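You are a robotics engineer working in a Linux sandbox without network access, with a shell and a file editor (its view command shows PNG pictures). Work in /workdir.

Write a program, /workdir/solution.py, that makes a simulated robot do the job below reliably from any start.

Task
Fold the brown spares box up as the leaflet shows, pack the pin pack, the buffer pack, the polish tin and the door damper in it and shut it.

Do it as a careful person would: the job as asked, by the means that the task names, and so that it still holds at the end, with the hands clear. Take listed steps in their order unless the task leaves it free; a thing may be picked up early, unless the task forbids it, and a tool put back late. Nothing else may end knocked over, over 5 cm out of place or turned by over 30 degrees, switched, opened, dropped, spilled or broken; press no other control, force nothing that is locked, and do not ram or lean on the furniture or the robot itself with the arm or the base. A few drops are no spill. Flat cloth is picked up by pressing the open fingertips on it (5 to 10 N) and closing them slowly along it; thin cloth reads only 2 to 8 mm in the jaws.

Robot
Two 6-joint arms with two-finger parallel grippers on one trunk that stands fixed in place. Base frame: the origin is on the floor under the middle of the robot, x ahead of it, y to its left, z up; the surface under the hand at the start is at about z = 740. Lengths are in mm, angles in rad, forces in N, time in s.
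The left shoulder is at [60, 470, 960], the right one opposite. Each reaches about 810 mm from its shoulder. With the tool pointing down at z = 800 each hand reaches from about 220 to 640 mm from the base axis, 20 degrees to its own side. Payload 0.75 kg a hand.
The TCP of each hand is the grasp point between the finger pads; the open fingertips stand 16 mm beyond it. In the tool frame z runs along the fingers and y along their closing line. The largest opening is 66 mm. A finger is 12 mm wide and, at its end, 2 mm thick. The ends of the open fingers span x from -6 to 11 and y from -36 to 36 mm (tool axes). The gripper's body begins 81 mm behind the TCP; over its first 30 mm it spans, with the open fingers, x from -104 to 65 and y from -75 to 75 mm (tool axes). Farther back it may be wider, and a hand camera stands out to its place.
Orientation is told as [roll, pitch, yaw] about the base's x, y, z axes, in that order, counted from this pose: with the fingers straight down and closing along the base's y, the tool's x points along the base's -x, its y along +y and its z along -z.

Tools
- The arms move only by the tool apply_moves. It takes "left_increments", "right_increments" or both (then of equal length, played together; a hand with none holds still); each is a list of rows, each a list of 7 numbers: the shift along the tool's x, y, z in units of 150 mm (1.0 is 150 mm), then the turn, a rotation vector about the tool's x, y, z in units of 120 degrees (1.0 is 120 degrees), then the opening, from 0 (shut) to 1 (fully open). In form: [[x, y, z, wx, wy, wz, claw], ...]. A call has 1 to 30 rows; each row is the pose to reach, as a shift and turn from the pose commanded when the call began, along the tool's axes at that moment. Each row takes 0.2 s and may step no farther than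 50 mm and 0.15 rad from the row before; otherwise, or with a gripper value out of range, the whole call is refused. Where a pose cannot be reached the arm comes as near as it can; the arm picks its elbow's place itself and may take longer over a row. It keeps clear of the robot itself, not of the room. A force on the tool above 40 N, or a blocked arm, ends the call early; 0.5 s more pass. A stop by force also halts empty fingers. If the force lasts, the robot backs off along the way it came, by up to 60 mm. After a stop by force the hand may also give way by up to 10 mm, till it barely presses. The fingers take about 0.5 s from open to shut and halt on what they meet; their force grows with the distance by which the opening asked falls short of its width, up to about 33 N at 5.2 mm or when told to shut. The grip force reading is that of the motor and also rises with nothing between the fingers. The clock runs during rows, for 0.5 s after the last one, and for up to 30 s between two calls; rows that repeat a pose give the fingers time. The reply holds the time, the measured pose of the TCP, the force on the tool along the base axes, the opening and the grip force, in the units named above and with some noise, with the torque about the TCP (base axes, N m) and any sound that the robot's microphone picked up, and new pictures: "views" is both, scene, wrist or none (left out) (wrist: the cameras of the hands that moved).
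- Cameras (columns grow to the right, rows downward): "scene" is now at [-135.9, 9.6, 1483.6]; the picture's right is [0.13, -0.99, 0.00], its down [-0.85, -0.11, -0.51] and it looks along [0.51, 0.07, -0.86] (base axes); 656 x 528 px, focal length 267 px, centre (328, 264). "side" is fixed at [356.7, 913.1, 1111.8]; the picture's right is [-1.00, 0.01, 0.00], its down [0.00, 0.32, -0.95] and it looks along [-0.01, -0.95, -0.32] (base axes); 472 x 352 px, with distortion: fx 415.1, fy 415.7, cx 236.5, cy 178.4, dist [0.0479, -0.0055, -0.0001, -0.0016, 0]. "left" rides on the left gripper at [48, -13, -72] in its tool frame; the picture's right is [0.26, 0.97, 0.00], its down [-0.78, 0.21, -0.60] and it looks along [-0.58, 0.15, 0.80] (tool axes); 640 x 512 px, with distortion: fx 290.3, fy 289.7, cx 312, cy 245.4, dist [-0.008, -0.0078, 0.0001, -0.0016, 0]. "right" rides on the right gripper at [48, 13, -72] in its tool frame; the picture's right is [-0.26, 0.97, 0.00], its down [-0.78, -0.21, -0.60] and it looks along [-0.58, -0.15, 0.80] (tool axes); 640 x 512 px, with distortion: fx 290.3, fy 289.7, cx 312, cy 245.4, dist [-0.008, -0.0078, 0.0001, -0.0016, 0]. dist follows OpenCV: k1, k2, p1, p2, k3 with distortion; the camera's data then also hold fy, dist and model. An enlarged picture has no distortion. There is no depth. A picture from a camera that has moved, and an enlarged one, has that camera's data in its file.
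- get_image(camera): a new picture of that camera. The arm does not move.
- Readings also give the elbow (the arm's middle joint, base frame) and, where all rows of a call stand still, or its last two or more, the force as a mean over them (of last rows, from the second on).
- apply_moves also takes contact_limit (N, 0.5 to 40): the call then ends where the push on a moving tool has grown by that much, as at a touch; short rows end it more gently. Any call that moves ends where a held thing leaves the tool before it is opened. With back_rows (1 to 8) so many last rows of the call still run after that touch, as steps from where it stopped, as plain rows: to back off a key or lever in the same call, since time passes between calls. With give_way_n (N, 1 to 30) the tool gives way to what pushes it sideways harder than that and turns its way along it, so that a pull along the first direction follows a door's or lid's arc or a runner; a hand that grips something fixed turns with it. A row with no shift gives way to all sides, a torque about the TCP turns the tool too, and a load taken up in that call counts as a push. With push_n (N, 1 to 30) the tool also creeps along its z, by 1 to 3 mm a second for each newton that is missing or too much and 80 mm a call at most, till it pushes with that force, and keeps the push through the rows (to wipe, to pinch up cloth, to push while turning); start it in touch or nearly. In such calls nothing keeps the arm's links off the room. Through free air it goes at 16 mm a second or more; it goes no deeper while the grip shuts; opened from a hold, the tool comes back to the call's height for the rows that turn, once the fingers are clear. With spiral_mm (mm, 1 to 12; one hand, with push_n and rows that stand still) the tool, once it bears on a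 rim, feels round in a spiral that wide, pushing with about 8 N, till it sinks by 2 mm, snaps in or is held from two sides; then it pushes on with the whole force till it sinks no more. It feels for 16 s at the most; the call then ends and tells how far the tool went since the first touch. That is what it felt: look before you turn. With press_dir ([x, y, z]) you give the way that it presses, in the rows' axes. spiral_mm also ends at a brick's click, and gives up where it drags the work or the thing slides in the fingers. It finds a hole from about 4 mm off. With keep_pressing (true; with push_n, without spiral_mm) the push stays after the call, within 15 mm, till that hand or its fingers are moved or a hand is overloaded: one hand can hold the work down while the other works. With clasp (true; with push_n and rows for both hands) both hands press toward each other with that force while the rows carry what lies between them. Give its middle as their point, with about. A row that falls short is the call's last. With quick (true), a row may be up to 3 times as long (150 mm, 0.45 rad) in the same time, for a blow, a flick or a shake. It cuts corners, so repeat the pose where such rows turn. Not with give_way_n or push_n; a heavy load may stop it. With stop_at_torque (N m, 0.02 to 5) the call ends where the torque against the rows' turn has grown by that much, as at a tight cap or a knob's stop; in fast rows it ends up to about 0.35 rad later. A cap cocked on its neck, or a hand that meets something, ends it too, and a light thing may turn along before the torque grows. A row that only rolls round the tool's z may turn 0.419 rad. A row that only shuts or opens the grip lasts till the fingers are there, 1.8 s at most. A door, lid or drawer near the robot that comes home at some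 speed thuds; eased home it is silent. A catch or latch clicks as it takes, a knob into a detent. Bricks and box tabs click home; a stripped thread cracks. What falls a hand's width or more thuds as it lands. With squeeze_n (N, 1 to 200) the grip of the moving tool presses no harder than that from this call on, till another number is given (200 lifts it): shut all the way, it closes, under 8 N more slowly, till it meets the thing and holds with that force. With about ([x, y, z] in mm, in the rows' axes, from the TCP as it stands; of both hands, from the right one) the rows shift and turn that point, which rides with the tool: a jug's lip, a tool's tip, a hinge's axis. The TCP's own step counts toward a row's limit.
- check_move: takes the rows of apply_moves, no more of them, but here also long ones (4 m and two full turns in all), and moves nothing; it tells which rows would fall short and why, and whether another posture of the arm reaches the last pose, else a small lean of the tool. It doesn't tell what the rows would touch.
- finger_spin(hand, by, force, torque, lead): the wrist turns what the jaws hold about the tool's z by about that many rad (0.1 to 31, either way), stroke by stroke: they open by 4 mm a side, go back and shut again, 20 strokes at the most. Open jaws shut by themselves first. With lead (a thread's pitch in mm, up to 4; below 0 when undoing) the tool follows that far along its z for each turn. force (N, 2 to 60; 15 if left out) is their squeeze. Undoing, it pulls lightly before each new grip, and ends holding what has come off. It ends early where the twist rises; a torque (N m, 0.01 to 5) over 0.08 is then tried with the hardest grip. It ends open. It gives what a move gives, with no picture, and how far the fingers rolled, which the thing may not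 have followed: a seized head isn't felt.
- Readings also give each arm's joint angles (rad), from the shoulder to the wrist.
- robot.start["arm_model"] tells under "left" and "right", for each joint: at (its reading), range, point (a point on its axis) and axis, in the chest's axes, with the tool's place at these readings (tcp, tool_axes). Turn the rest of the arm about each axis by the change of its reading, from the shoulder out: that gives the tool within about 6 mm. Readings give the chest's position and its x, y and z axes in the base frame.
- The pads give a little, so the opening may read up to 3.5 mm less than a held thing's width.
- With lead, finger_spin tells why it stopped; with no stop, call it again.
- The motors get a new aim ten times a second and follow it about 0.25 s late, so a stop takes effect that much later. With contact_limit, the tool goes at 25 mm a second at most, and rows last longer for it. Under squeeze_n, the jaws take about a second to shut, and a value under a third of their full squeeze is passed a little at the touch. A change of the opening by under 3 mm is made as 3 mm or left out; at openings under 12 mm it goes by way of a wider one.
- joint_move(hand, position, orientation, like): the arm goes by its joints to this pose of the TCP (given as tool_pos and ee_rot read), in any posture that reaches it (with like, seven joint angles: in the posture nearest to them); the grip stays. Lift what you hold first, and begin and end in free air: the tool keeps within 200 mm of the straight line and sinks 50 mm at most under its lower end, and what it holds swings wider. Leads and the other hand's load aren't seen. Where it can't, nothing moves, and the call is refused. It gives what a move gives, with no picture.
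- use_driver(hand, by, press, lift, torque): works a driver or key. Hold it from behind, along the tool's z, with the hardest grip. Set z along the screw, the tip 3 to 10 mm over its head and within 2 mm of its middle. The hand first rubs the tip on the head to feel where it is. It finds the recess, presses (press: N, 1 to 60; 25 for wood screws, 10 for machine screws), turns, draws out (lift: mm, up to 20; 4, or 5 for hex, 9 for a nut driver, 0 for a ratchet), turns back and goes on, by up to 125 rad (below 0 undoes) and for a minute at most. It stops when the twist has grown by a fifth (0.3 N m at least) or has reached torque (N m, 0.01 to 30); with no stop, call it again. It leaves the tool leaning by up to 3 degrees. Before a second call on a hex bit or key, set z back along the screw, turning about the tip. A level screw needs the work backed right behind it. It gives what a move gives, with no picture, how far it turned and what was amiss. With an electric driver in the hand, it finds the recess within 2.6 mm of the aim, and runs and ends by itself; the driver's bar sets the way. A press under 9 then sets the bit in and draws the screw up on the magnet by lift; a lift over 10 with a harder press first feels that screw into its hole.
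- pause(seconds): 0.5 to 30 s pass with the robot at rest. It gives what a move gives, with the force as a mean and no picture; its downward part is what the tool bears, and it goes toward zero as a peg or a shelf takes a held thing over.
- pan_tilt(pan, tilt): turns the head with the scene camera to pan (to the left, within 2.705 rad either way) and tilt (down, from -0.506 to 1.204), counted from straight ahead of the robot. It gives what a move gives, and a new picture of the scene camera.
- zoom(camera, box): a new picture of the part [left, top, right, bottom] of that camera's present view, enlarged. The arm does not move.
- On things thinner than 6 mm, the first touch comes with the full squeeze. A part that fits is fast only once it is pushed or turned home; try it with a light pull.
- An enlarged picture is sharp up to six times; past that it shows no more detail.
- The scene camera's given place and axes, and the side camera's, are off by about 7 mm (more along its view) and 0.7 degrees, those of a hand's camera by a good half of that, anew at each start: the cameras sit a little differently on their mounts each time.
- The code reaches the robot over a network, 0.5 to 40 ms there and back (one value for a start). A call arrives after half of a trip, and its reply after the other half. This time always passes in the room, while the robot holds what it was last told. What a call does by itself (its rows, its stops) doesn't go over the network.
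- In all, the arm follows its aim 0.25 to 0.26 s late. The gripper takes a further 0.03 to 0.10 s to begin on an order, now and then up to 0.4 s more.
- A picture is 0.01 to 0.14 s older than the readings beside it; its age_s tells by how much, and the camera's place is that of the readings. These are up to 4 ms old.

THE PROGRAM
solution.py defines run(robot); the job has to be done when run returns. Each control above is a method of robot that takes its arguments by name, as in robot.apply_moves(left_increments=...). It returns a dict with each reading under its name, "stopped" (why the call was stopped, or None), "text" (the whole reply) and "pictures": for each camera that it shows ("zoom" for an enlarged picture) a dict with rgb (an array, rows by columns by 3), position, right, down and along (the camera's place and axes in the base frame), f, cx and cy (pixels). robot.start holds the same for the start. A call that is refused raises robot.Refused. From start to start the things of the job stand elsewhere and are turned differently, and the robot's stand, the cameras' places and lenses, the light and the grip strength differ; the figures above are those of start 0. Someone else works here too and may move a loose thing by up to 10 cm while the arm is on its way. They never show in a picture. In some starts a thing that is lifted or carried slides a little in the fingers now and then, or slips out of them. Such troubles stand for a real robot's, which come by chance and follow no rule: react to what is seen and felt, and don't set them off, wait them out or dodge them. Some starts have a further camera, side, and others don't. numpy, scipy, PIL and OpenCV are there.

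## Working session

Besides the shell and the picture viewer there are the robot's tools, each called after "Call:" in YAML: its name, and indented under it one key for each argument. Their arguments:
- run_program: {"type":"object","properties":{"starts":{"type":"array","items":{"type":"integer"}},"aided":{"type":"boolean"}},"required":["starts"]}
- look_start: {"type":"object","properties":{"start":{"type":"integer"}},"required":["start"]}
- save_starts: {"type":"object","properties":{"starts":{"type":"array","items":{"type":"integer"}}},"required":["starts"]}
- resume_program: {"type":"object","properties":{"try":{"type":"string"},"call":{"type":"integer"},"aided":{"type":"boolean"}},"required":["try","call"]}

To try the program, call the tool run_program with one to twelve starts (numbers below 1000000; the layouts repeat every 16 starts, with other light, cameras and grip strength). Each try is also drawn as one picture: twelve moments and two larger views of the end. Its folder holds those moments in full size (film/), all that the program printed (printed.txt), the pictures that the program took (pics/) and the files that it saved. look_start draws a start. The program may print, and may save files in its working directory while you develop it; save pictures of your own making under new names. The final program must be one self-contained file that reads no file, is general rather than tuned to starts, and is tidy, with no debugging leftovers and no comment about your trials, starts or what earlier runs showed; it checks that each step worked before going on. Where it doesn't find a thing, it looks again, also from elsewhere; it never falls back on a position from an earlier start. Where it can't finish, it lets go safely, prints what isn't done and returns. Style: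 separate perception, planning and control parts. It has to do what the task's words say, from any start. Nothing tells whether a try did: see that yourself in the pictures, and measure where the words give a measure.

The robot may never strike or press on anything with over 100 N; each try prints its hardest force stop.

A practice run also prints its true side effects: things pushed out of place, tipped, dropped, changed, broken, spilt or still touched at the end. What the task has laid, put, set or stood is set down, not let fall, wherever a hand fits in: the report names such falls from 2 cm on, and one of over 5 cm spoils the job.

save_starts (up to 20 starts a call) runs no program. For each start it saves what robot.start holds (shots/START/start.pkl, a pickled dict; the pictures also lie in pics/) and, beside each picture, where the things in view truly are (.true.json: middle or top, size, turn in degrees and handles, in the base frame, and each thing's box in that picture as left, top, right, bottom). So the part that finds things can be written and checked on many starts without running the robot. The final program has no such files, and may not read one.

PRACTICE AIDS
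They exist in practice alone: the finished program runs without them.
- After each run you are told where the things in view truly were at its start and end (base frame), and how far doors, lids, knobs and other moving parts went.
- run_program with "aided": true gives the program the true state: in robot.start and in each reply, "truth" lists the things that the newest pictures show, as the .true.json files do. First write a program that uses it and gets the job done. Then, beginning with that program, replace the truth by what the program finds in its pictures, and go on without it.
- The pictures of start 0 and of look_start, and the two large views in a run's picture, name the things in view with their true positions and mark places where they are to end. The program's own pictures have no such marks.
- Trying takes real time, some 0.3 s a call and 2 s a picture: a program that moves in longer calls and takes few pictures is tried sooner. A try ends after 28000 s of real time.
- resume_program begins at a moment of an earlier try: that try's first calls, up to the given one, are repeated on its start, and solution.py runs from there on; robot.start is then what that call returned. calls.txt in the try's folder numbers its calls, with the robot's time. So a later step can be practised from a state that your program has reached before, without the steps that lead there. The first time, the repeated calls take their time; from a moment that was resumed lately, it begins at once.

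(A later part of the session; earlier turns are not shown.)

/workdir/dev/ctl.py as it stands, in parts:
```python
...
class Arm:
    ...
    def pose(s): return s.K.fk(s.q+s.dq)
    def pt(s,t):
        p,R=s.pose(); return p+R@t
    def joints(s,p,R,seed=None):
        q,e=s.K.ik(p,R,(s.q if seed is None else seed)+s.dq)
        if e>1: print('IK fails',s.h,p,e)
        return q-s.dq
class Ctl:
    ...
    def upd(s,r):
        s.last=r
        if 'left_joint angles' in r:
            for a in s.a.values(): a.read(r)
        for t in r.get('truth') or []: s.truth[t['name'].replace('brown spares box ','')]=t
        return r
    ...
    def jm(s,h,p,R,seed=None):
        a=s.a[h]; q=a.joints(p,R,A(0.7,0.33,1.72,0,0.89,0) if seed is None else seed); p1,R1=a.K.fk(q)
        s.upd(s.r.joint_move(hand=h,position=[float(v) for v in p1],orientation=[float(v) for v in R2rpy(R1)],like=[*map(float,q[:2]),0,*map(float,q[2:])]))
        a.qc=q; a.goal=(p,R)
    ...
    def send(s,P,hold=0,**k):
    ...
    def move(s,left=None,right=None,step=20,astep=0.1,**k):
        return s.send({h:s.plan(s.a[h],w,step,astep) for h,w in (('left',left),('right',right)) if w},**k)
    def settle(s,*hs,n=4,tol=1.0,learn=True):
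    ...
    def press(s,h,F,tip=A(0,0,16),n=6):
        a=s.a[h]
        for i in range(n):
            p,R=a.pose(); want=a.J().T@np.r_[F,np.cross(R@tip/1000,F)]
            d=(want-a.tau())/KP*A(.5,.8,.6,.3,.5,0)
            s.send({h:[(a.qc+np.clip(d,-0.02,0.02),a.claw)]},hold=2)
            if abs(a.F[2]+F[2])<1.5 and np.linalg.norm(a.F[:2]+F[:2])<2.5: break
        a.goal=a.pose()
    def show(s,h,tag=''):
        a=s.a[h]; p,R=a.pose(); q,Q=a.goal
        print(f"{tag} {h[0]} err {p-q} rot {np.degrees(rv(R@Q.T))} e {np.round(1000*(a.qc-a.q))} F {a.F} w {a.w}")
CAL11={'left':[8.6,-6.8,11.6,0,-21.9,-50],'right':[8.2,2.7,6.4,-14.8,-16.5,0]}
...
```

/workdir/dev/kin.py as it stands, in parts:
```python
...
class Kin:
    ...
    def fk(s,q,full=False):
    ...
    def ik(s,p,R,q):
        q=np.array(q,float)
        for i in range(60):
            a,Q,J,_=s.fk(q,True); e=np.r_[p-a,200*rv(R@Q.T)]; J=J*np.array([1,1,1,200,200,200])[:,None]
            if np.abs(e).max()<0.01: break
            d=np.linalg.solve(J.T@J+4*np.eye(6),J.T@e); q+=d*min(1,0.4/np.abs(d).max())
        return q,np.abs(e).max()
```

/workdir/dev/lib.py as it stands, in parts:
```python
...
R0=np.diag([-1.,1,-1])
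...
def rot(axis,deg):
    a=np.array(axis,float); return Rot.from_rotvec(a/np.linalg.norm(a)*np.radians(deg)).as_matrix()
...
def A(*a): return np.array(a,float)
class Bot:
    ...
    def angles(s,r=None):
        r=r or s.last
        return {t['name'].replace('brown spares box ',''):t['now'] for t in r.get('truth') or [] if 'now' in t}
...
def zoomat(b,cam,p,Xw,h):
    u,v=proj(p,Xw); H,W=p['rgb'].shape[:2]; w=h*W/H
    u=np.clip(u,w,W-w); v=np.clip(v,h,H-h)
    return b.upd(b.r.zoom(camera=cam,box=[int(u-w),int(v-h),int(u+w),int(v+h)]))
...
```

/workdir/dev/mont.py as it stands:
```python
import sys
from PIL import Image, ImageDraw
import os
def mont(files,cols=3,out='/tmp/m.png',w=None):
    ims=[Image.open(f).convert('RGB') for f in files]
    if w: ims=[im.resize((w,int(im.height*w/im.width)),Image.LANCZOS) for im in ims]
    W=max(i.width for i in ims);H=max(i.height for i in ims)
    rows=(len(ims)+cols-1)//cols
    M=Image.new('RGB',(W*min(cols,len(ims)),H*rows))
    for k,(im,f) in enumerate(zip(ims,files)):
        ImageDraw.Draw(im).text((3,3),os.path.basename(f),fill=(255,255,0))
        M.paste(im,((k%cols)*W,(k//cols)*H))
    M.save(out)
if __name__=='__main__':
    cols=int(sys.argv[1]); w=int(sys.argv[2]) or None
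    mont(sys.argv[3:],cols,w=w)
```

Call:
run_program:
  starts: [11]
  aided: true

```text
start 11: the program ran to its end; ended at 58 s after 50 calls; force stops 1, the hardest at 44 N; side effects: spares box is still touched; picture: runs/011_start11/film.png
truly, at the start (base frame, mm): brown spares box middle [359.0, 10.0, 741.0], turned 178.0 degrees; pin pack middle [294.0, 256.0, 750.0], turned 78.0 degrees; brown spares box inside top [359.0, 9.0, 743.0], turned 178.0 degrees; buffer pack middle [474.0, 258.0, 749.0], turned 151.0 degrees; polish tin middle [575.0, 207.0, 749.0], turned -77.0 degrees; door damper middle [378.0, 284.0, 748.0], turned -62.0 degrees; brown spares box back wall middle [356.0, -97.0, 741.0], turned to -0.0 degrees (shut 90.0, open 0.0); brown spares box right side middle [237.0, 14.0, 741.0], turned to 0.0 degrees (shut 90.0, open 0.0); brown spares box front wall middle [362.0, 118.0, 741.0], turned to -0.0 degrees (shut 90.0, open 0.0); brown spares box left side middle [481.0, 7.0, 741.0], turned to 0.0 degrees (shut 90.0, open 0.0); brown spares box right back ear middle [234.0, -93.0, 741.0], turned to 0.0 degrees (shut 90.0, open 0.0); brown spares box wall top middle [363.0, 146.0, 741.0], turned to -0.0 degrees (shut 90.0, open 0.0); brown spares box left back ear middle [478.0, -100.0, 741.0], turned to 0.0 degrees (shut 90.0, open 0.0); brown spares box right front ear middle [240.0, 121.0, 741.0], turned to -0.0 degrees (shut 90.0, open 0.0); brown spares box left front ear middle [484.0, 114.0, 741.0], turned to -0.0 degrees (shut 90.0, open 0.0); brown spares box inner wall middle [363.0, 175.0, 741.0], turned to -0.0 degrees (shut 90.0, open 0.0)
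truly, at the end (base frame, mm): brown spares box middle [362.0, 25.0, 741.0], turned 180.0 degrees; pin pack middle [294.0, 256.0, 750.0], turned 78.0 degrees; brown spares box inside top [362.0, 24.0, 743.0], turned 180.0 degrees; buffer pack middle [474.0, 258.0, 749.0], turned 151.0 degrees; polish tin middle [575.0, 207.0, 749.0], turned -77.0 degrees; door damper middle [378.0, 284.0, 748.0], turned -62.0 degrees; brown spares box front wall middle [363.0, 133.0, 742.0], turned to 0.0 degrees (shut 90.0, open 0.0); brown spares box back wall middle [361.0, -82.0, 741.0], turned to -0.0 degrees (shut 90.0, open 0.0); brown spares box left side middle [484.0, 25.0, 742.0], turned to 0.0 degrees (shut 90.0, open 0.0); brown spares box right side middle [240.0, 26.0, 742.0], turned to 0.0 degrees (shut 90.0, open 0.0); brown spares box lid flap middle [360.0, -281.0, 742.0], turned to -0.0 degrees (shut 90.0, open 0.0); brown spares box wall top middle [363.0, 162.0, 742.0], turned to -0.0 degrees (shut 90.0, open 0.0); brown spares box left front ear middle [485.0, 132.0, 742.0], turned to 0.0 degrees (shut 90.0, open 0.0); brown spares box inner wall middle [363.0, 190.0, 742.0], turned to -0.0 degrees (shut 90.0, open 0.0); brown spares box right front ear middle [241.0, 134.0, 742.0], turned to 0.0 degrees (shut 90.0, open 0.0); brown spares box left back ear middle [483.0, -82.0, 742.0], turned to 0.0 degrees (shut 90.0, open 0.0)
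truly, parts that move: brown spares box back wall turns from 90 (shut) to 0 (open) degrees: -0 at the start, -0 to -0 on the way, -0 at the end; brown spares box right side turns from 90 (shut) to 0 (open) degrees: 0 at the start, 0 to 0 on the way, 0 at the end; brown spares box front wall turns from 90 (shut) to 0 (open) degrees: -0 at the start, -0 to 0.1 on the way, 0 at the end; brown spares box left side turns from 90 (shut) to 0 (open) degrees: 0 at the start, 0 to 0 on the way, 0 at the end; brown spares box right back ear turns from 90 (shut) to 0 (open) degrees: 0 at the start, 0 to 0 on the way, 0 at the end; brown spares box wall top turns from 90 (shut) to 0 (open) degrees: -0 at the start, -0 to -0 on the way, -0 at the end; brown spares box left back ear turns from 90 (shut) to 0 (open) degrees: 0 at the start, 0 to 0 on the way, 0 at the end; brown spares box right front ear turns from 90 (shut) to 0 (open) degrees: -0 at the start, -0 to -0 on the way, 0 at the end
w 65.8
20  tip [ -1.4 344.7  -1.7] [-3.  -2.2  6.1] [ 4.  0. -7.  2. -6. -3.] [-0.2  0.6 15.8]
20 334 tip [ -2.7 340.6  -1.2] [-4.4 -9.6 11.9] [ 24.   6. -15.  -0.  -2.   9.] [-1.3  1.1 18.5]
20 328 tip [ -3.5 333.1  -0.9] [-4.8 -9.5 11.5] [ 20.   5. -12.   2.  -0.   6.] [-1.8  1.2 17.6]
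20 323 tip [ -2.9 329.1  -1.4] [ -3.  -11.2   5.8] [ 22.   4. -13.   7.  -0.  11.] [-3.   3.6 19.1]
20 318 tip [ -3.2 328.4  -0.9] [ -7.5 -18.7  13.3] [ 32.   8. -16.  24.  -0.  -5.] [-2.2  3.4 19.4]
20 313 tip [ -3.9 326.4  -1.5] [-10.9 -22.5  18.5] [ 39.   7. -16.  33.  -9.  -9.] [-2.7  4.5 20.7]
{'lid flap': -0.0, 'front wall': 0.0, 'lid': -0.0, 'wall top': -0.0, 'left side': 0.0, 'right side': 0.0, 'back wall': 0.0, 'left lid wing': 0.0, 'inner wall': -0.0, 'right lid wing': 0.0} [360.0, 12.0, 741.0]
40  tip [ -1.  344.8  -1. ] [-5.9 -4.5 11.1] [  2.   3.  -4.  12.  -8. -14.] [-1.2  2.2 17.5]
40 334 tip [ -2.1 344.2  -0.9] [-11.6 -21.   28.9] [ 35.   7. -10.  27.  -9. -27.] [-0.7  3.1 16.5]
STOPPED stopped in row 2 (right hand): the force on the tool passed its limit at 44 N (the readings are from after the stop); the commanded pose is now the measured one
40 328 tip [ -2.1 343.4  -0.8] [0.3 2.2 1.9] [0. 0. 0. 0. 0. 0.] [-2.   1.6  5.7]
40 323 tip [ -1.1 325.4  -0.7] [-1.4 -1.2  1.3] [10.  5.  0. 11. -5.  0.] [ 0.  -0.3  2.2]
40 318 tip [ -2.6 322.2  -0.6] [-1.7 -3.4  0.5] [15.  6. -8. 12. -2. -2.] [0.6 1.1 3.3]
40 313 tip [ -3.1 314.8   0.8] [-3.2 -2.1  3. ] [10.  7. -5. 12. -2. -5.] [-0.6 -0.4  0.6]
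{'lid flap': -0.0, 'front wall': 0.0, 'lid': 0.0, 'back wall': -0.0, 'left side': 0.0, 'right side': 0.0, 'wall top': -0.0, 'right lid wing': 0.0, 'left lid wing': 0.0, 'left front ear': 0.0} [362.0, 25.0, 742.0]
58  tip [ -0.1 345.6  -0.8] [-5.  -1.1  9.8] [ 5.  5. -7. 12. -6. -8.] [ 0.3 -0.2  0.7]
58 334 tip [ -4.6 340.1  -0.7] [ -6.6 -13.2  16.6] [ 26.   2.  -6.   8. -12.  -3.] [-0.5  0.  -0.6]
58 328 tip [ -5.5 336.   -1.2] [ -2.3 -15.2  16.7] [30.  3.  2. 10. -5. -8.] [-0.6  0.3  0.7]
58 323 tip [ -6.9 330.   -0.8] [ -0.9 -13.   15.9] [27.  5.  3.  3. -3. -6.] [ 0.1 -1.3  1.1]
58 318 tip [ -5.9 322.7  -0.6] [ -0.1 -11.4  12.5] [20.  5.  2.  1.  0. -5.] [-0.5  0.1  0.1]
58 313 tip [ -5.7 319.   -0.4] [ -0.7 -10.   11.6] [25.  5.  2.  5. -8. -5.] [0.3 0.3 0.8]
{'lid flap': -0.0, 'front wall': 0.0, 'back wall': -0.0, 'left side': 0.0, 'right side': 0.0, 'lid': 0.0, 'wall top': -0.0, 'left front ear': 0.0, 'inner wall': -0.0, 'right front ear': 0.0} [362.0, 25.0, 741.0]
```

```bash
cd /workdir
cat > solution.py <<'EOF'
import sys; sys.path.insert(0,'/workdir/dev')
from ctl import *
def run(robot):
    b=Ctl(robot,CAL11)
    c,B=A(358.9,10.4,740),rot(Z,178.4)
    W=lambda u,v,z: c+B@A(u,v,z)
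    U,V=B[:,0],B[:,1]
    RL=rot(X,-10)@rot(Z,-90)@R0
    tipL=A(-3,0,16)
    pl=lambda z: W(0,-20,z)-RL@tipL
    b.jm('right',A(350,-350,950),R0); b.jm('left',pl(120),RL)
    b.move(left=[(pl(20),)]); b.move(left=[(pl(1),)],step=5); b.press('left',A(0,0,-18)); b.show('left')
    for tilt in (58,40,25):
        r=b.upd(robot.get_image(camera='scene'))
        v0=(B.T@(A(*b.truth['brown spares box']['centre'])-c))[1]
        RR=rot(X,tilt)@rot(Z,-1.6)@R0
        tipR=A(2,-33,16)
        pr=lambda v,z: W(0,v+v0,z)-RR@tipR
        b.jm('right',pr(334,80),RR)
        b.move(right=[(pr(334,10),)]); b.settle('right'); b.move(right=[(pr(334,-3),)],step=4)
        def ang(tag=''):
            print(tilt,tag,'tip',B.T@(b.R.pt(tipR)-c),b.R.F,'L',B.T@(b.L.pt(tipL)-c),b.L.F)
        ang()
        p0=b.L.K.fk(b.L.qc)
        def drag(d):
            b.send({'left':[(b.L.K.ik(p0[0]+V*d,p0[1],b.L.qc)[0],66)]},hold=1)
        for d in (5,10,15,20,25,30):
            drag(d); ang(d)
        b.move(right=[(None,)],views='wrist'); print(b.angles().get('lid flap'),b.angles().get('lid'),b.truth['brown spares box']['centre'])
        b.move(right=[(pr(350,5),),(pr(360,80),)])
        for d in (20,10,0): drag(d)
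EOF
```

```text
(no output)
```

Call:
run_program:
  starts: [11]
  aided: true

```text
start 11: the program ran to its end; ended at 63 s after 64 calls; force stops 0; side effects: spares box is still touched; picture: runs/012_start11/film.png
truly, at the start (base frame, mm): brown spares box middle [359.0, 10.0, 741.0], turned 178.0 degrees; pin pack middle [294.0, 256.0, 750.0], turned 78.0 degrees; brown spares box inside top [359.0, 9.0, 743.0], turned 178.0 degrees; buffer pack middle [474.0, 258.0, 749.0], turned 151.0 degrees; polish tin middle [575.0, 207.0, 749.0], turned -77.0 degrees; door damper middle [378.0, 284.0, 748.0], turned -62.0 degrees; brown spares box back wall middle [356.0, -97.0, 741.0], turned to -0.0 degrees (shut 90.0, open 0.0); brown spares box right side middle [237.0, 14.0, 741.0], turned to 0.0 degrees (shut 90.0, open 0.0); brown spares box front wall middle [362.0, 118.0, 741.0], turned to -0.0 degrees (shut 90.0, open 0.0); brown spares box left side middle [481.0, 7.0, 741.0], turned to 0.0 degrees (shut 90.0, open 0.0); brown spares box right back ear middle [234.0, -93.0, 741.0], turned to 0.0 degrees (shut 90.0, open 0.0); brown spares box wall top middle [363.0, 146.0, 741.0], turned to -0.0 degrees (shut 90.0, open 0.0); brown spares box left back ear middle [478.0, -100.0, 741.0], turned to 0.0 degrees (shut 90.0, open 0.0); brown spares box right front ear middle [240.0, 121.0, 741.0], turned to -0.0 degrees (shut 90.0, open 0.0); brown spares box left front ear middle [484.0, 114.0, 741.0], turned to -0.0 degrees (shut 90.0, open 0.0); brown spares box inner wall middle [363.0, 175.0, 741.0], turned to -0.0 degrees (shut 90.0, open 0.0)
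truly, at the end (base frame, mm): brown spares box middle [353.0, 19.0, 741.0], turned 177.0 degrees; pin pack middle [294.0, 256.0, 750.0], turned 78.0 degrees; brown spares box inside top [353.0, 17.0, 743.0], turned 177.0 degrees; buffer pack middle [474.0, 258.0, 749.0], turned 151.0 degrees; polish tin middle [575.0, 207.0, 749.0], turned -77.0 degrees; door damper middle [378.0, 284.0, 748.0], turned -62.0 degrees; brown spares box front wall middle [359.0, 126.0, 742.0], turned to 0.0 degrees (shut 90.0, open 0.0); brown spares box lid flap middle [335.0, -287.0, 742.0], turned to -0.0 degrees (shut 90.0, open 0.0); brown spares box left side middle [475.0, 12.0, 742.0], turned to 0.0 degrees (shut 90.0, open 0.0); brown spares box back wall middle [346.0, -88.0, 742.0], turned to 0.0 degrees (shut 90.0, open 0.0); brown spares box wall top middle [361.0, 155.0, 742.0], turned to -0.0 degrees (shut 90.0, open 0.0); brown spares box right side middle [231.0, 26.0, 742.0], turned to 0.0 degrees (shut 90.0, open 0.0); brown spares box left front ear middle [481.0, 119.0, 742.0], turned to 0.0 degrees (shut 90.0, open 0.0); brown spares box inner wall middle [362.0, 183.0, 742.0], turned to -0.0 degrees (shut 90.0, open 0.0); brown spares box right front ear middle [237.0, 133.0, 742.0], turned to 0.0 degrees (shut 90.0, open 0.0); brown spares box left back ear middle [468.0, -95.0, 742.0], turned to 0.0 degrees (shut 90.0, open 0.0)
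truly, parts that move: brown spares box back wall turns from 90 (shut) to 0 (open) degrees: -0 at the start, -0 to -0 on the way, 0 at the end; brown spares box right side turns from 90 (shut) to 0 (open) degrees: 0 at the start, 0 to 0 on the way, 0 at the end; brown spares box front wall turns from 90 (shut) to 0 (open) degrees: -0 at the start, -0 to -0 on the way, 0 at the end; brown spares box left side turns from 90 (shut) to 0 (open) degrees: 0 at the start, 0 to 0 on the way, 0 at the end; brown spares box right back ear turns from 90 (shut) to 0 (open) degrees: 0 at the start, 0 to 0 on the way, 0 at the end; brown spares box wall top turns from 90 (shut) to 0 (open) degrees: -0 at the start, -0 to -0 on the way, -0 at the end; brown spares box left back ear turns from 90 (shut) to 0 (open) degrees: 0 at the start, 0 to 0 on the way, 0 at the end; brown spares box right front ear turns from 90 (shut) to 0 (open) degrees: -0 at the start, -0 to -0 on the way, 0 at the end
 l err [0. 0. 0.] rot [0. 0. 0.] e [ 1. 19.  8. -1.  1.  5.] F [ 0.7 -0.6 19.2] w 66.0
58  tip [ -0.2 335.5  -1. ] [-9.5 -5.9 17.2] L [ -0.1 -20.2   5.3] [ 2.6 -1.5 17.3]
58 5 tip [ -1.1 335.5  -0.8] [-9.4 -4.2 15.1] L [ -0.9 -19.6   5.3] [-6.6 10.5 18.6]
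58 10 tip [ -0.7 335.6  -0.9] [-9.2 -4.  16.7] L [ -2.4 -17.1   5.4] [-4.6 11.6 19.2]
58 15 tip [ -3.8 335.4  -1.2] [-2.  -1.5 10.3] L [ -3.6 -12.6   5.5] [-4.9 11.9 18.9]
58 20 tip [ -4.6 336.1  -1.3] [-2.4 -5.2 12.7] L [ -4.7 -11.    5.9] [-7.4 15.2 20.2]
58 25 tip [ -5.5 336.1  -1.2] [-2.2 -4.1 13. ] L [-6.2 -6.5  5.3] [-6.7 16.9 21.1]
58 30 tip [ -5.8 336.7  -1.2] [-0.4 -3.8 12.7] L [-7.1 -2.8  5.7] [-6.  15.6 19.6]
0.0 0.0 [362.0, 2.0, 741.0]
40  tip [  1.2 333.6  -1. ] [-9.1 -4.4 17.2] L [  1.4 -14.6   5.8] [ 3.  -7.4 13.6]
40 5 tip [  1.5 333.7  -1.5] [-9.6 -5.2 17. ] L [  1.4 -15.    5.3] [-3.5  2.6 15. ]
40 10 tip [  1.5 333.7  -1.5] [-10.4  -4.5  16. ] L [  1.4 -14.6   4.8] [-6.   7.9 16.8]
40 15 tip [  1.5 333.7  -1.5] [-10.7  -5.5  17.5] L [ -0.6 -11.3   5. ] [-5.9 10.4 19.4]
40 20 tip [ -1.3 333.6  -1.4] [-3.  -2.4 10.5] L [-2.  -7.2  5.4] [-5.7 11.6 19.3]
40 25 tip [ -1.7 334.1  -1.4] [-3.8 -5.  12.5] L [-3.5 -6.2  5.3] [-7.6 16.3 21.5]
40 30 tip [ -2.  334.7  -1.4] [-3.6 -4.7 13.1] L [-5.  -1.9  5.9] [-5.3 16.3 21. ]
-0.0 -0.0 [360.0, 5.0, 741.0]
25  tip [ -1.1 329.3  -1. ] [-2.6 -1.1  1.7] L [  3.3 -14.9   5.6] [ 2.4 -8.6 15.2]
25 5 tip [ -1.2 329.1  -1. ] [-3.5 -1.7  3. ] L [  2.6 -14.7   6.1] [-3.8  1.8 15.1]
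25 10 tip [ -1.2 329.3  -1.3] [-2.7 -1.   3. ] L [  2.7 -14.1   5.8] [-7.7  9.5 19.7]
25 15 tip [ -2.1 329.   -1. ] [-3.2 -0.9  3.8] L [  0.2 -10.7   5.6] [-6. 10. 19.]
25 20 tip [ -2.1 329.   -1. ] [-2.4 -0.8  3.3] L [-1.1 -8.5  5.1] [-6.2 12.3 20.5]
25 25 tip [ -2.7 330.1  -1. ] [-3.1 -3.5  5.7] L [-3.4 -6.4  5.6] [-6.6 15.  20.4]
25 30 tip [ -2.6 330.3  -1.1] [-3.8 -5.1  6.6] L [-4.5 -2.   4.9] [-7.  15.9 21.9]
-0.0 -0.0 [358.0, 9.0, 741.0]
```

```bash
cd /workdir
ls runs/012_start11/pics | grep png | tr '\n' ' '; python3 - <<'EOF'
from PIL import Image
import glob
fs=sorted(glob.glob('/workdir/runs/012_start11/pics/*right.png'))[1:]
W=Image.new('RGB',(480*3,384))
for i,f in enumerate(fs[:3]): W.paste(Image.open(f).crop((130,120,370,312)).resize((480,384),Image.LANCZOS),(480*i,0))
W.save('/tmp/m.png')
EOF
```

```text
000_left.png 000_right.png 000_scene.png 000_side.png 011_scene.png 026_right.png 032_scene.png 048_right.png 054_scene.png 070_right.png 
```

View /tmp/m.png

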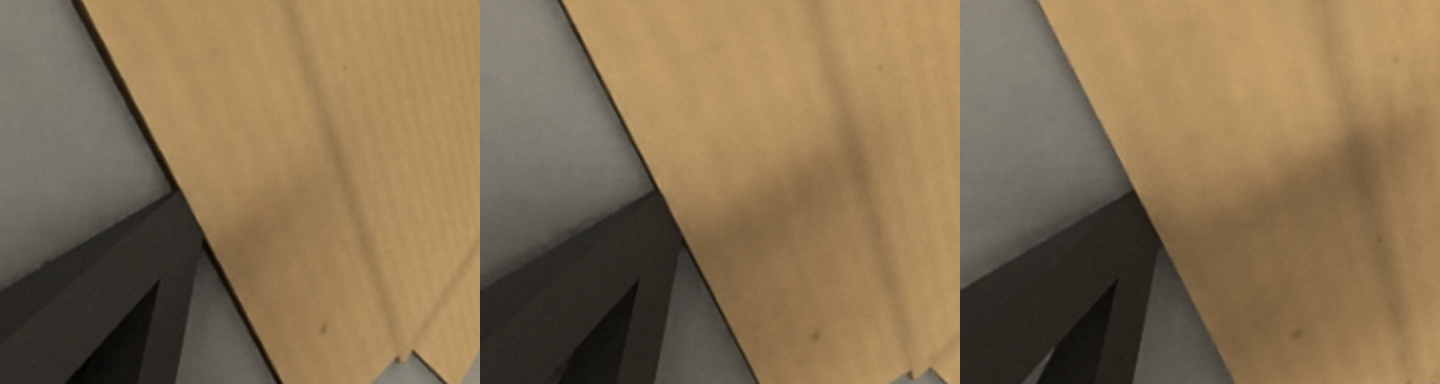

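```bash
cd /workdir; cat > solution.py <<'EOF'
import sys; sys.path.insert(0,'/workdir/dev')
from ctl import *
def run(robot):
    b=Ctl(robot,CAL11)
    c,B=A(358.9,10.4,740),rot(Z,178.4)
    W=lambda u,v,z: c+B@A(u,v,z)
    U,V=B[:,0],B[:,1]
    b.jm('left',A(350,400,950),R0)
    RR=rot(V,-1)@rot(U,-20)@rot(Z,-91.6)@R0
    sy=1 if (RR@Y)@U>0 else -1   # inner finger
    tin=lambda w: A(-3,sy*w/2,16); tout=lambda w: A(-3,-sy*w/2,16)
    print('inner-outer',RR@(tin(66)-tout(66)))
    pr=lambda z: W(-152+66,30,z)-RR@tin(66)
    b.jm('right',pr(100),RR)
    b.move(right=[(pr(12),)]); b.settle('right'); b.move(right=[(pr(1),)],step=4)
    b.press('right',A(0,0,-18),tip=tin(66))
    p=b.upd(robot.get_image(camera='side'))['pictures']['side']
    def ang(tag=''):
        zoomat(b,'side',p,W(-100,0,40),40); w=b.R.w
        print(tag,'side',b.angles().get('left side'),'in',B.T@(b.R.pt(tin(w))-c),'out',B.T@(b.R.pt(tout(w))-c),b.R.F,np.round(1000*(b.R.qc-b.R.q)),w,b.R.g,b.truth['brown spares box']['centre'][:2])
    ang()
    b.send({'right':[(b.R.qc,0)]},hold=6,squeeze_n=6); ang('shut')
    a=b.R; piv=a.pt(tin(a.w))+U*3; R1=a.pose()[1]; q0=a.q.copy()
    sg=1 if (rot(V,5)@(-U))[2]>0 else -1
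    for ph in (4,8,12,18,24,30,36,42):
        R=rot(V,sg*ph)@R1; q1=a.joints(piv-R@tin(a.w),R)
        b.send({'right':[(a.qc+q1-q0,0)]}); q0=q1
        if abs(a.F[2]-16)>4: b.press('right',A(0,0,-16),tip=tin(a.w),n=1)
        ang(ph)
    b.send({'right':[(a.qc,66)]},hold=3); ang('open')
    a.goal=a.pose(); b.move(right=[(a.goal[0]+Z*10-U*10,),(a.goal[0]+Z*80-U*30,)]); ang('away')
    b.upd(robot.pause(seconds=10)); ang('later')
EOF
```

```text
(no output)
```

Call:
run_program:
  starts: [11]
  aided: true

```text
start 11: the program ran to its end; ended at 42 s after 38 calls; force stops 0; side effects: none; picture: runs/013_start11/film.png
truly, at the start (base frame, mm): brown spares box middle [359.0, 10.0, 741.0], turned 178.0 degrees; pin pack middle [294.0, 256.0, 750.0], turned 78.0 degrees; brown spares box inside top [359.0, 9.0, 743.0], turned 178.0 degrees; buffer pack middle [474.0, 258.0, 749.0], turned 151.0 degrees; polish tin middle [575.0, 207.0, 749.0], turned -77.0 degrees; door damper middle [378.0, 284.0, 748.0], turned -62.0 degrees; brown spares box back wall middle [356.0, -97.0, 741.0], turned to -0.0 degrees (shut 90.0, open 0.0); brown spares box right side middle [237.0, 14.0, 741.0], turned to 0.0 degrees (shut 90.0, open 0.0); brown spares box front wall middle [362.0, 118.0, 741.0], turned to -0.0 degrees (shut 90.0, open 0.0); brown spares box left side middle [481.0, 7.0, 741.0], turned to 0.0 degrees (shut 90.0, open 0.0); brown spares box right back ear middle [234.0, -93.0, 741.0], turned to 0.0 degrees (shut 90.0, open 0.0); brown spares box wall top middle [363.0, 146.0, 741.0], turned to -0.0 degrees (shut 90.0, open 0.0); brown spares box left back ear middle [478.0, -100.0, 741.0], turned to 0.0 degrees (shut 90.0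, open 0.0); brown spares box right front ear middle [240.0, 121.0, 741.0], turned to -0.0 degrees (shut 90.0, open 0.0); brown spares box left front ear middle [484.0, 114.0, 741.0], turned to -0.0 degrees (shut 90.0, open 0.0); brown spares box inner wall middle [363.0, 175.0, 741.0], turned to -0.0 degrees (shut 90.0, open 0.0)
truly, at the end (base frame, mm): brown spares box middle [350.0, 9.0, 742.0], turned 178.0 degrees; pin pack middle [294.0, 256.0, 750.0], turned 78.0 degrees; brown spares box inside top [350.0, 7.0, 743.0], turned 178.0 degrees; buffer pack middle [474.0, 258.0, 749.0], turned 151.0 degrees; polish tin middle [575.0, 207.0, 749.0], turned -77.0 degrees; door damper middle [378.0, 284.0, 748.0], turned -62.0 degrees; brown spares box left side middle [472.0, 4.0, 742.0], turned to 1.1 degrees (shut 90.0, open 0.0); brown spares box left back ear middle [468.0, -103.0, 742.0], turned to 0.0 degrees (shut 90.0, open 0.0); brown spares box left front ear middle [477.0, 111.0, 742.0], turned to 0.1 degrees (shut 90.0, open 0.0); leaflet middle [720.0, -60.0, 873.0], turned -83.0 degrees; brown spares box back wall middle [346.0, -98.0, 742.0], turned to 0.0 degrees (shut 90.0, open 0.0); brown spares box left lid wing middle [453.0, -208.0, 742.0], turned to 0.0 degrees (shut 90.0, open 0.0); brown spares box front wall middle [355.0, 116.0, 742.0], turned to 0.2 degrees (shut 90.0, open 0.0); brown spares box wall top middle [356.0, 145.0, 742.0], turned to 0.0 degrees (shut 90.0, open 0.0); brown spares box lid middle [341.0, -200.0, 742.0], turned to -0.0 degrees (shut 90.0, open 0.0); brown spares box inner wall middle [357.0, 173.0, 742.0], turned to -0.0 degrees (shut 90.0, open 0.0)
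truly, parts that move: brown spares box back wall turns from 90 (shut) to 0 (open) degrees: -0 at the start, -0 to 0.1 on the way, 0 at the end; brown spares box right side turns from 90 (shut) to 0 (open) degrees: 0 at the start, 0 to 0 on the way, 0 at the end; brown spares box front wall turns from 90 (shut) to 0 (open) degrees: -0 at the start, -0 to 0.2 on the way, 0.2 at the end; brown spares box left side turns from 90 (shut) to 0 (open) degrees: 0 at the start, 0 to 1.1 on the way, 1.1 at the end; brown spares box right back ear turns from 90 (shut) to 0 (open) degrees: 0 at the start, 0 to 0 on the way, 0 at the end; brown spares box wall top turns from 90 (shut) to 0 (open) degrees: -0 at the start, -0 to -0 on the way, 0 at the end; brown spares box left back ear turns from 90 (shut) to 0 (open) degrees: 0 at the start, 0 to 0 on the way, 0 at the end; brown spares box right front ear turns from 90 (shut) to 0 (open) degrees: -0 at the start, -0 to -0 on the way, -0 at the end
inner-outer [-66.    1.8   1.2]
 side 0.0 in [-88.4  29.5  -0.8] out [-154.4   30.2   -1.6] [ 1.1  1.6 19.4] [ -1.  22.  17. -15.  -5. -16.] 66.0 0.0 [359.0, 10.0]
shut side 0.2 in [-90.5  29.4  -0.4] out [-147.7   29.5   -1.3] [-0.7 -0.3 20.4] [ -4.  23.  17. -14. -12. -14.] 57.2 6.6 [360.0, 10.0]
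4 side 1.1 in [-94.1  28.5  -0.1] out [-126.4   28.2    1.4] [-4.5 -0.9 14.3] [ -8.  10.   6. -10.  -4.  -8.] 32.3 2.0 [363.0, 11.0]
8 side 1.1 in [-94.2  30.    0.4] out [-116.1   30.     3. ] [ 3.1  4.  14.2] [  4.   3.  20. -14.  -2.  -2.] 22.0 0.1 [363.0, 10.0]
12 side 1.1 in [-95.3  29.3   0.5] out [-99.8  29.2   1.4] [-0.6  1.7 14.9] [ -1.   8.   6. -14.  13.   7.] 4.6 0.1 [365.0, 10.0]
18 side 1.1 in [-95.   31.8   0.2] out [-95.   31.8   0.2] [ 1.2 -0.5 10.1] [ 5.  9.  0.  2.  2. -3.] 0.0 25.6 [364.0, 9.0]
24 side 1.1 in [-94.5  30.4   1.5] out [-94.5  30.4   1.5] [ 1.  -0.1 14.1] [ 8.  7. 11. -9. -6.  9.] 0.0 25.5 [364.0, 9.0]
30 side 1.1 in [-94.3  30.8   1.2] out [-94.3  30.8   1.2] [ 0.6 -0.8 14.3] [ 10.   7.  11. -16.  -6.  13.] 0.0 25.5 [364.0, 9.0]
36 side 1.1 in [-94.3  31.    0.9] out [-94.3  31.    0.9] [ 1.3  1.2 12. ] [  39.   10.   52. -462.    0.  455.] 0.0 25.1 [364.0, 9.0]
42 side 1.1 in [-93.1  30.5   0.7] out [-93.1  30.5   0.7] [ 6.4  6.1 14.4] [  63.   42.   98. -826.   76.  818.] 0.0 25.9 [364.0, 9.0]
open side 1.1 in [-80.5  33.    1.7] out [-133.8   33.5   34.7] [ 9.2 -0.4 22.8] [  86.   70.  101. -838.   78.  828.] 62.7 0.0 [352.0, 8.0]
away side 1.1 in [-134.4   30.8   82.2] out [-196.    32.3  106.1] [-2.9 -1.9 -1.6] [  80. -173.  270. -355. -252.  303.] 66.0 0.1 [350.0, 9.0]
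later side 1.1 in [-136.    30.1   86.4] out [-197.5   31.3  110.3] [-1.1 -0.5 -0.9] [  84. -170.  277. -370. -256.  322.] 66.0 0.1 [350.0, 9.0]
```

```bash
cd /workdir/runs/013_start11/pics; python3 /workdir/dev/mont.py 3 0 $(ls *zoom.png | head -3)
```

```text
(no output)
```

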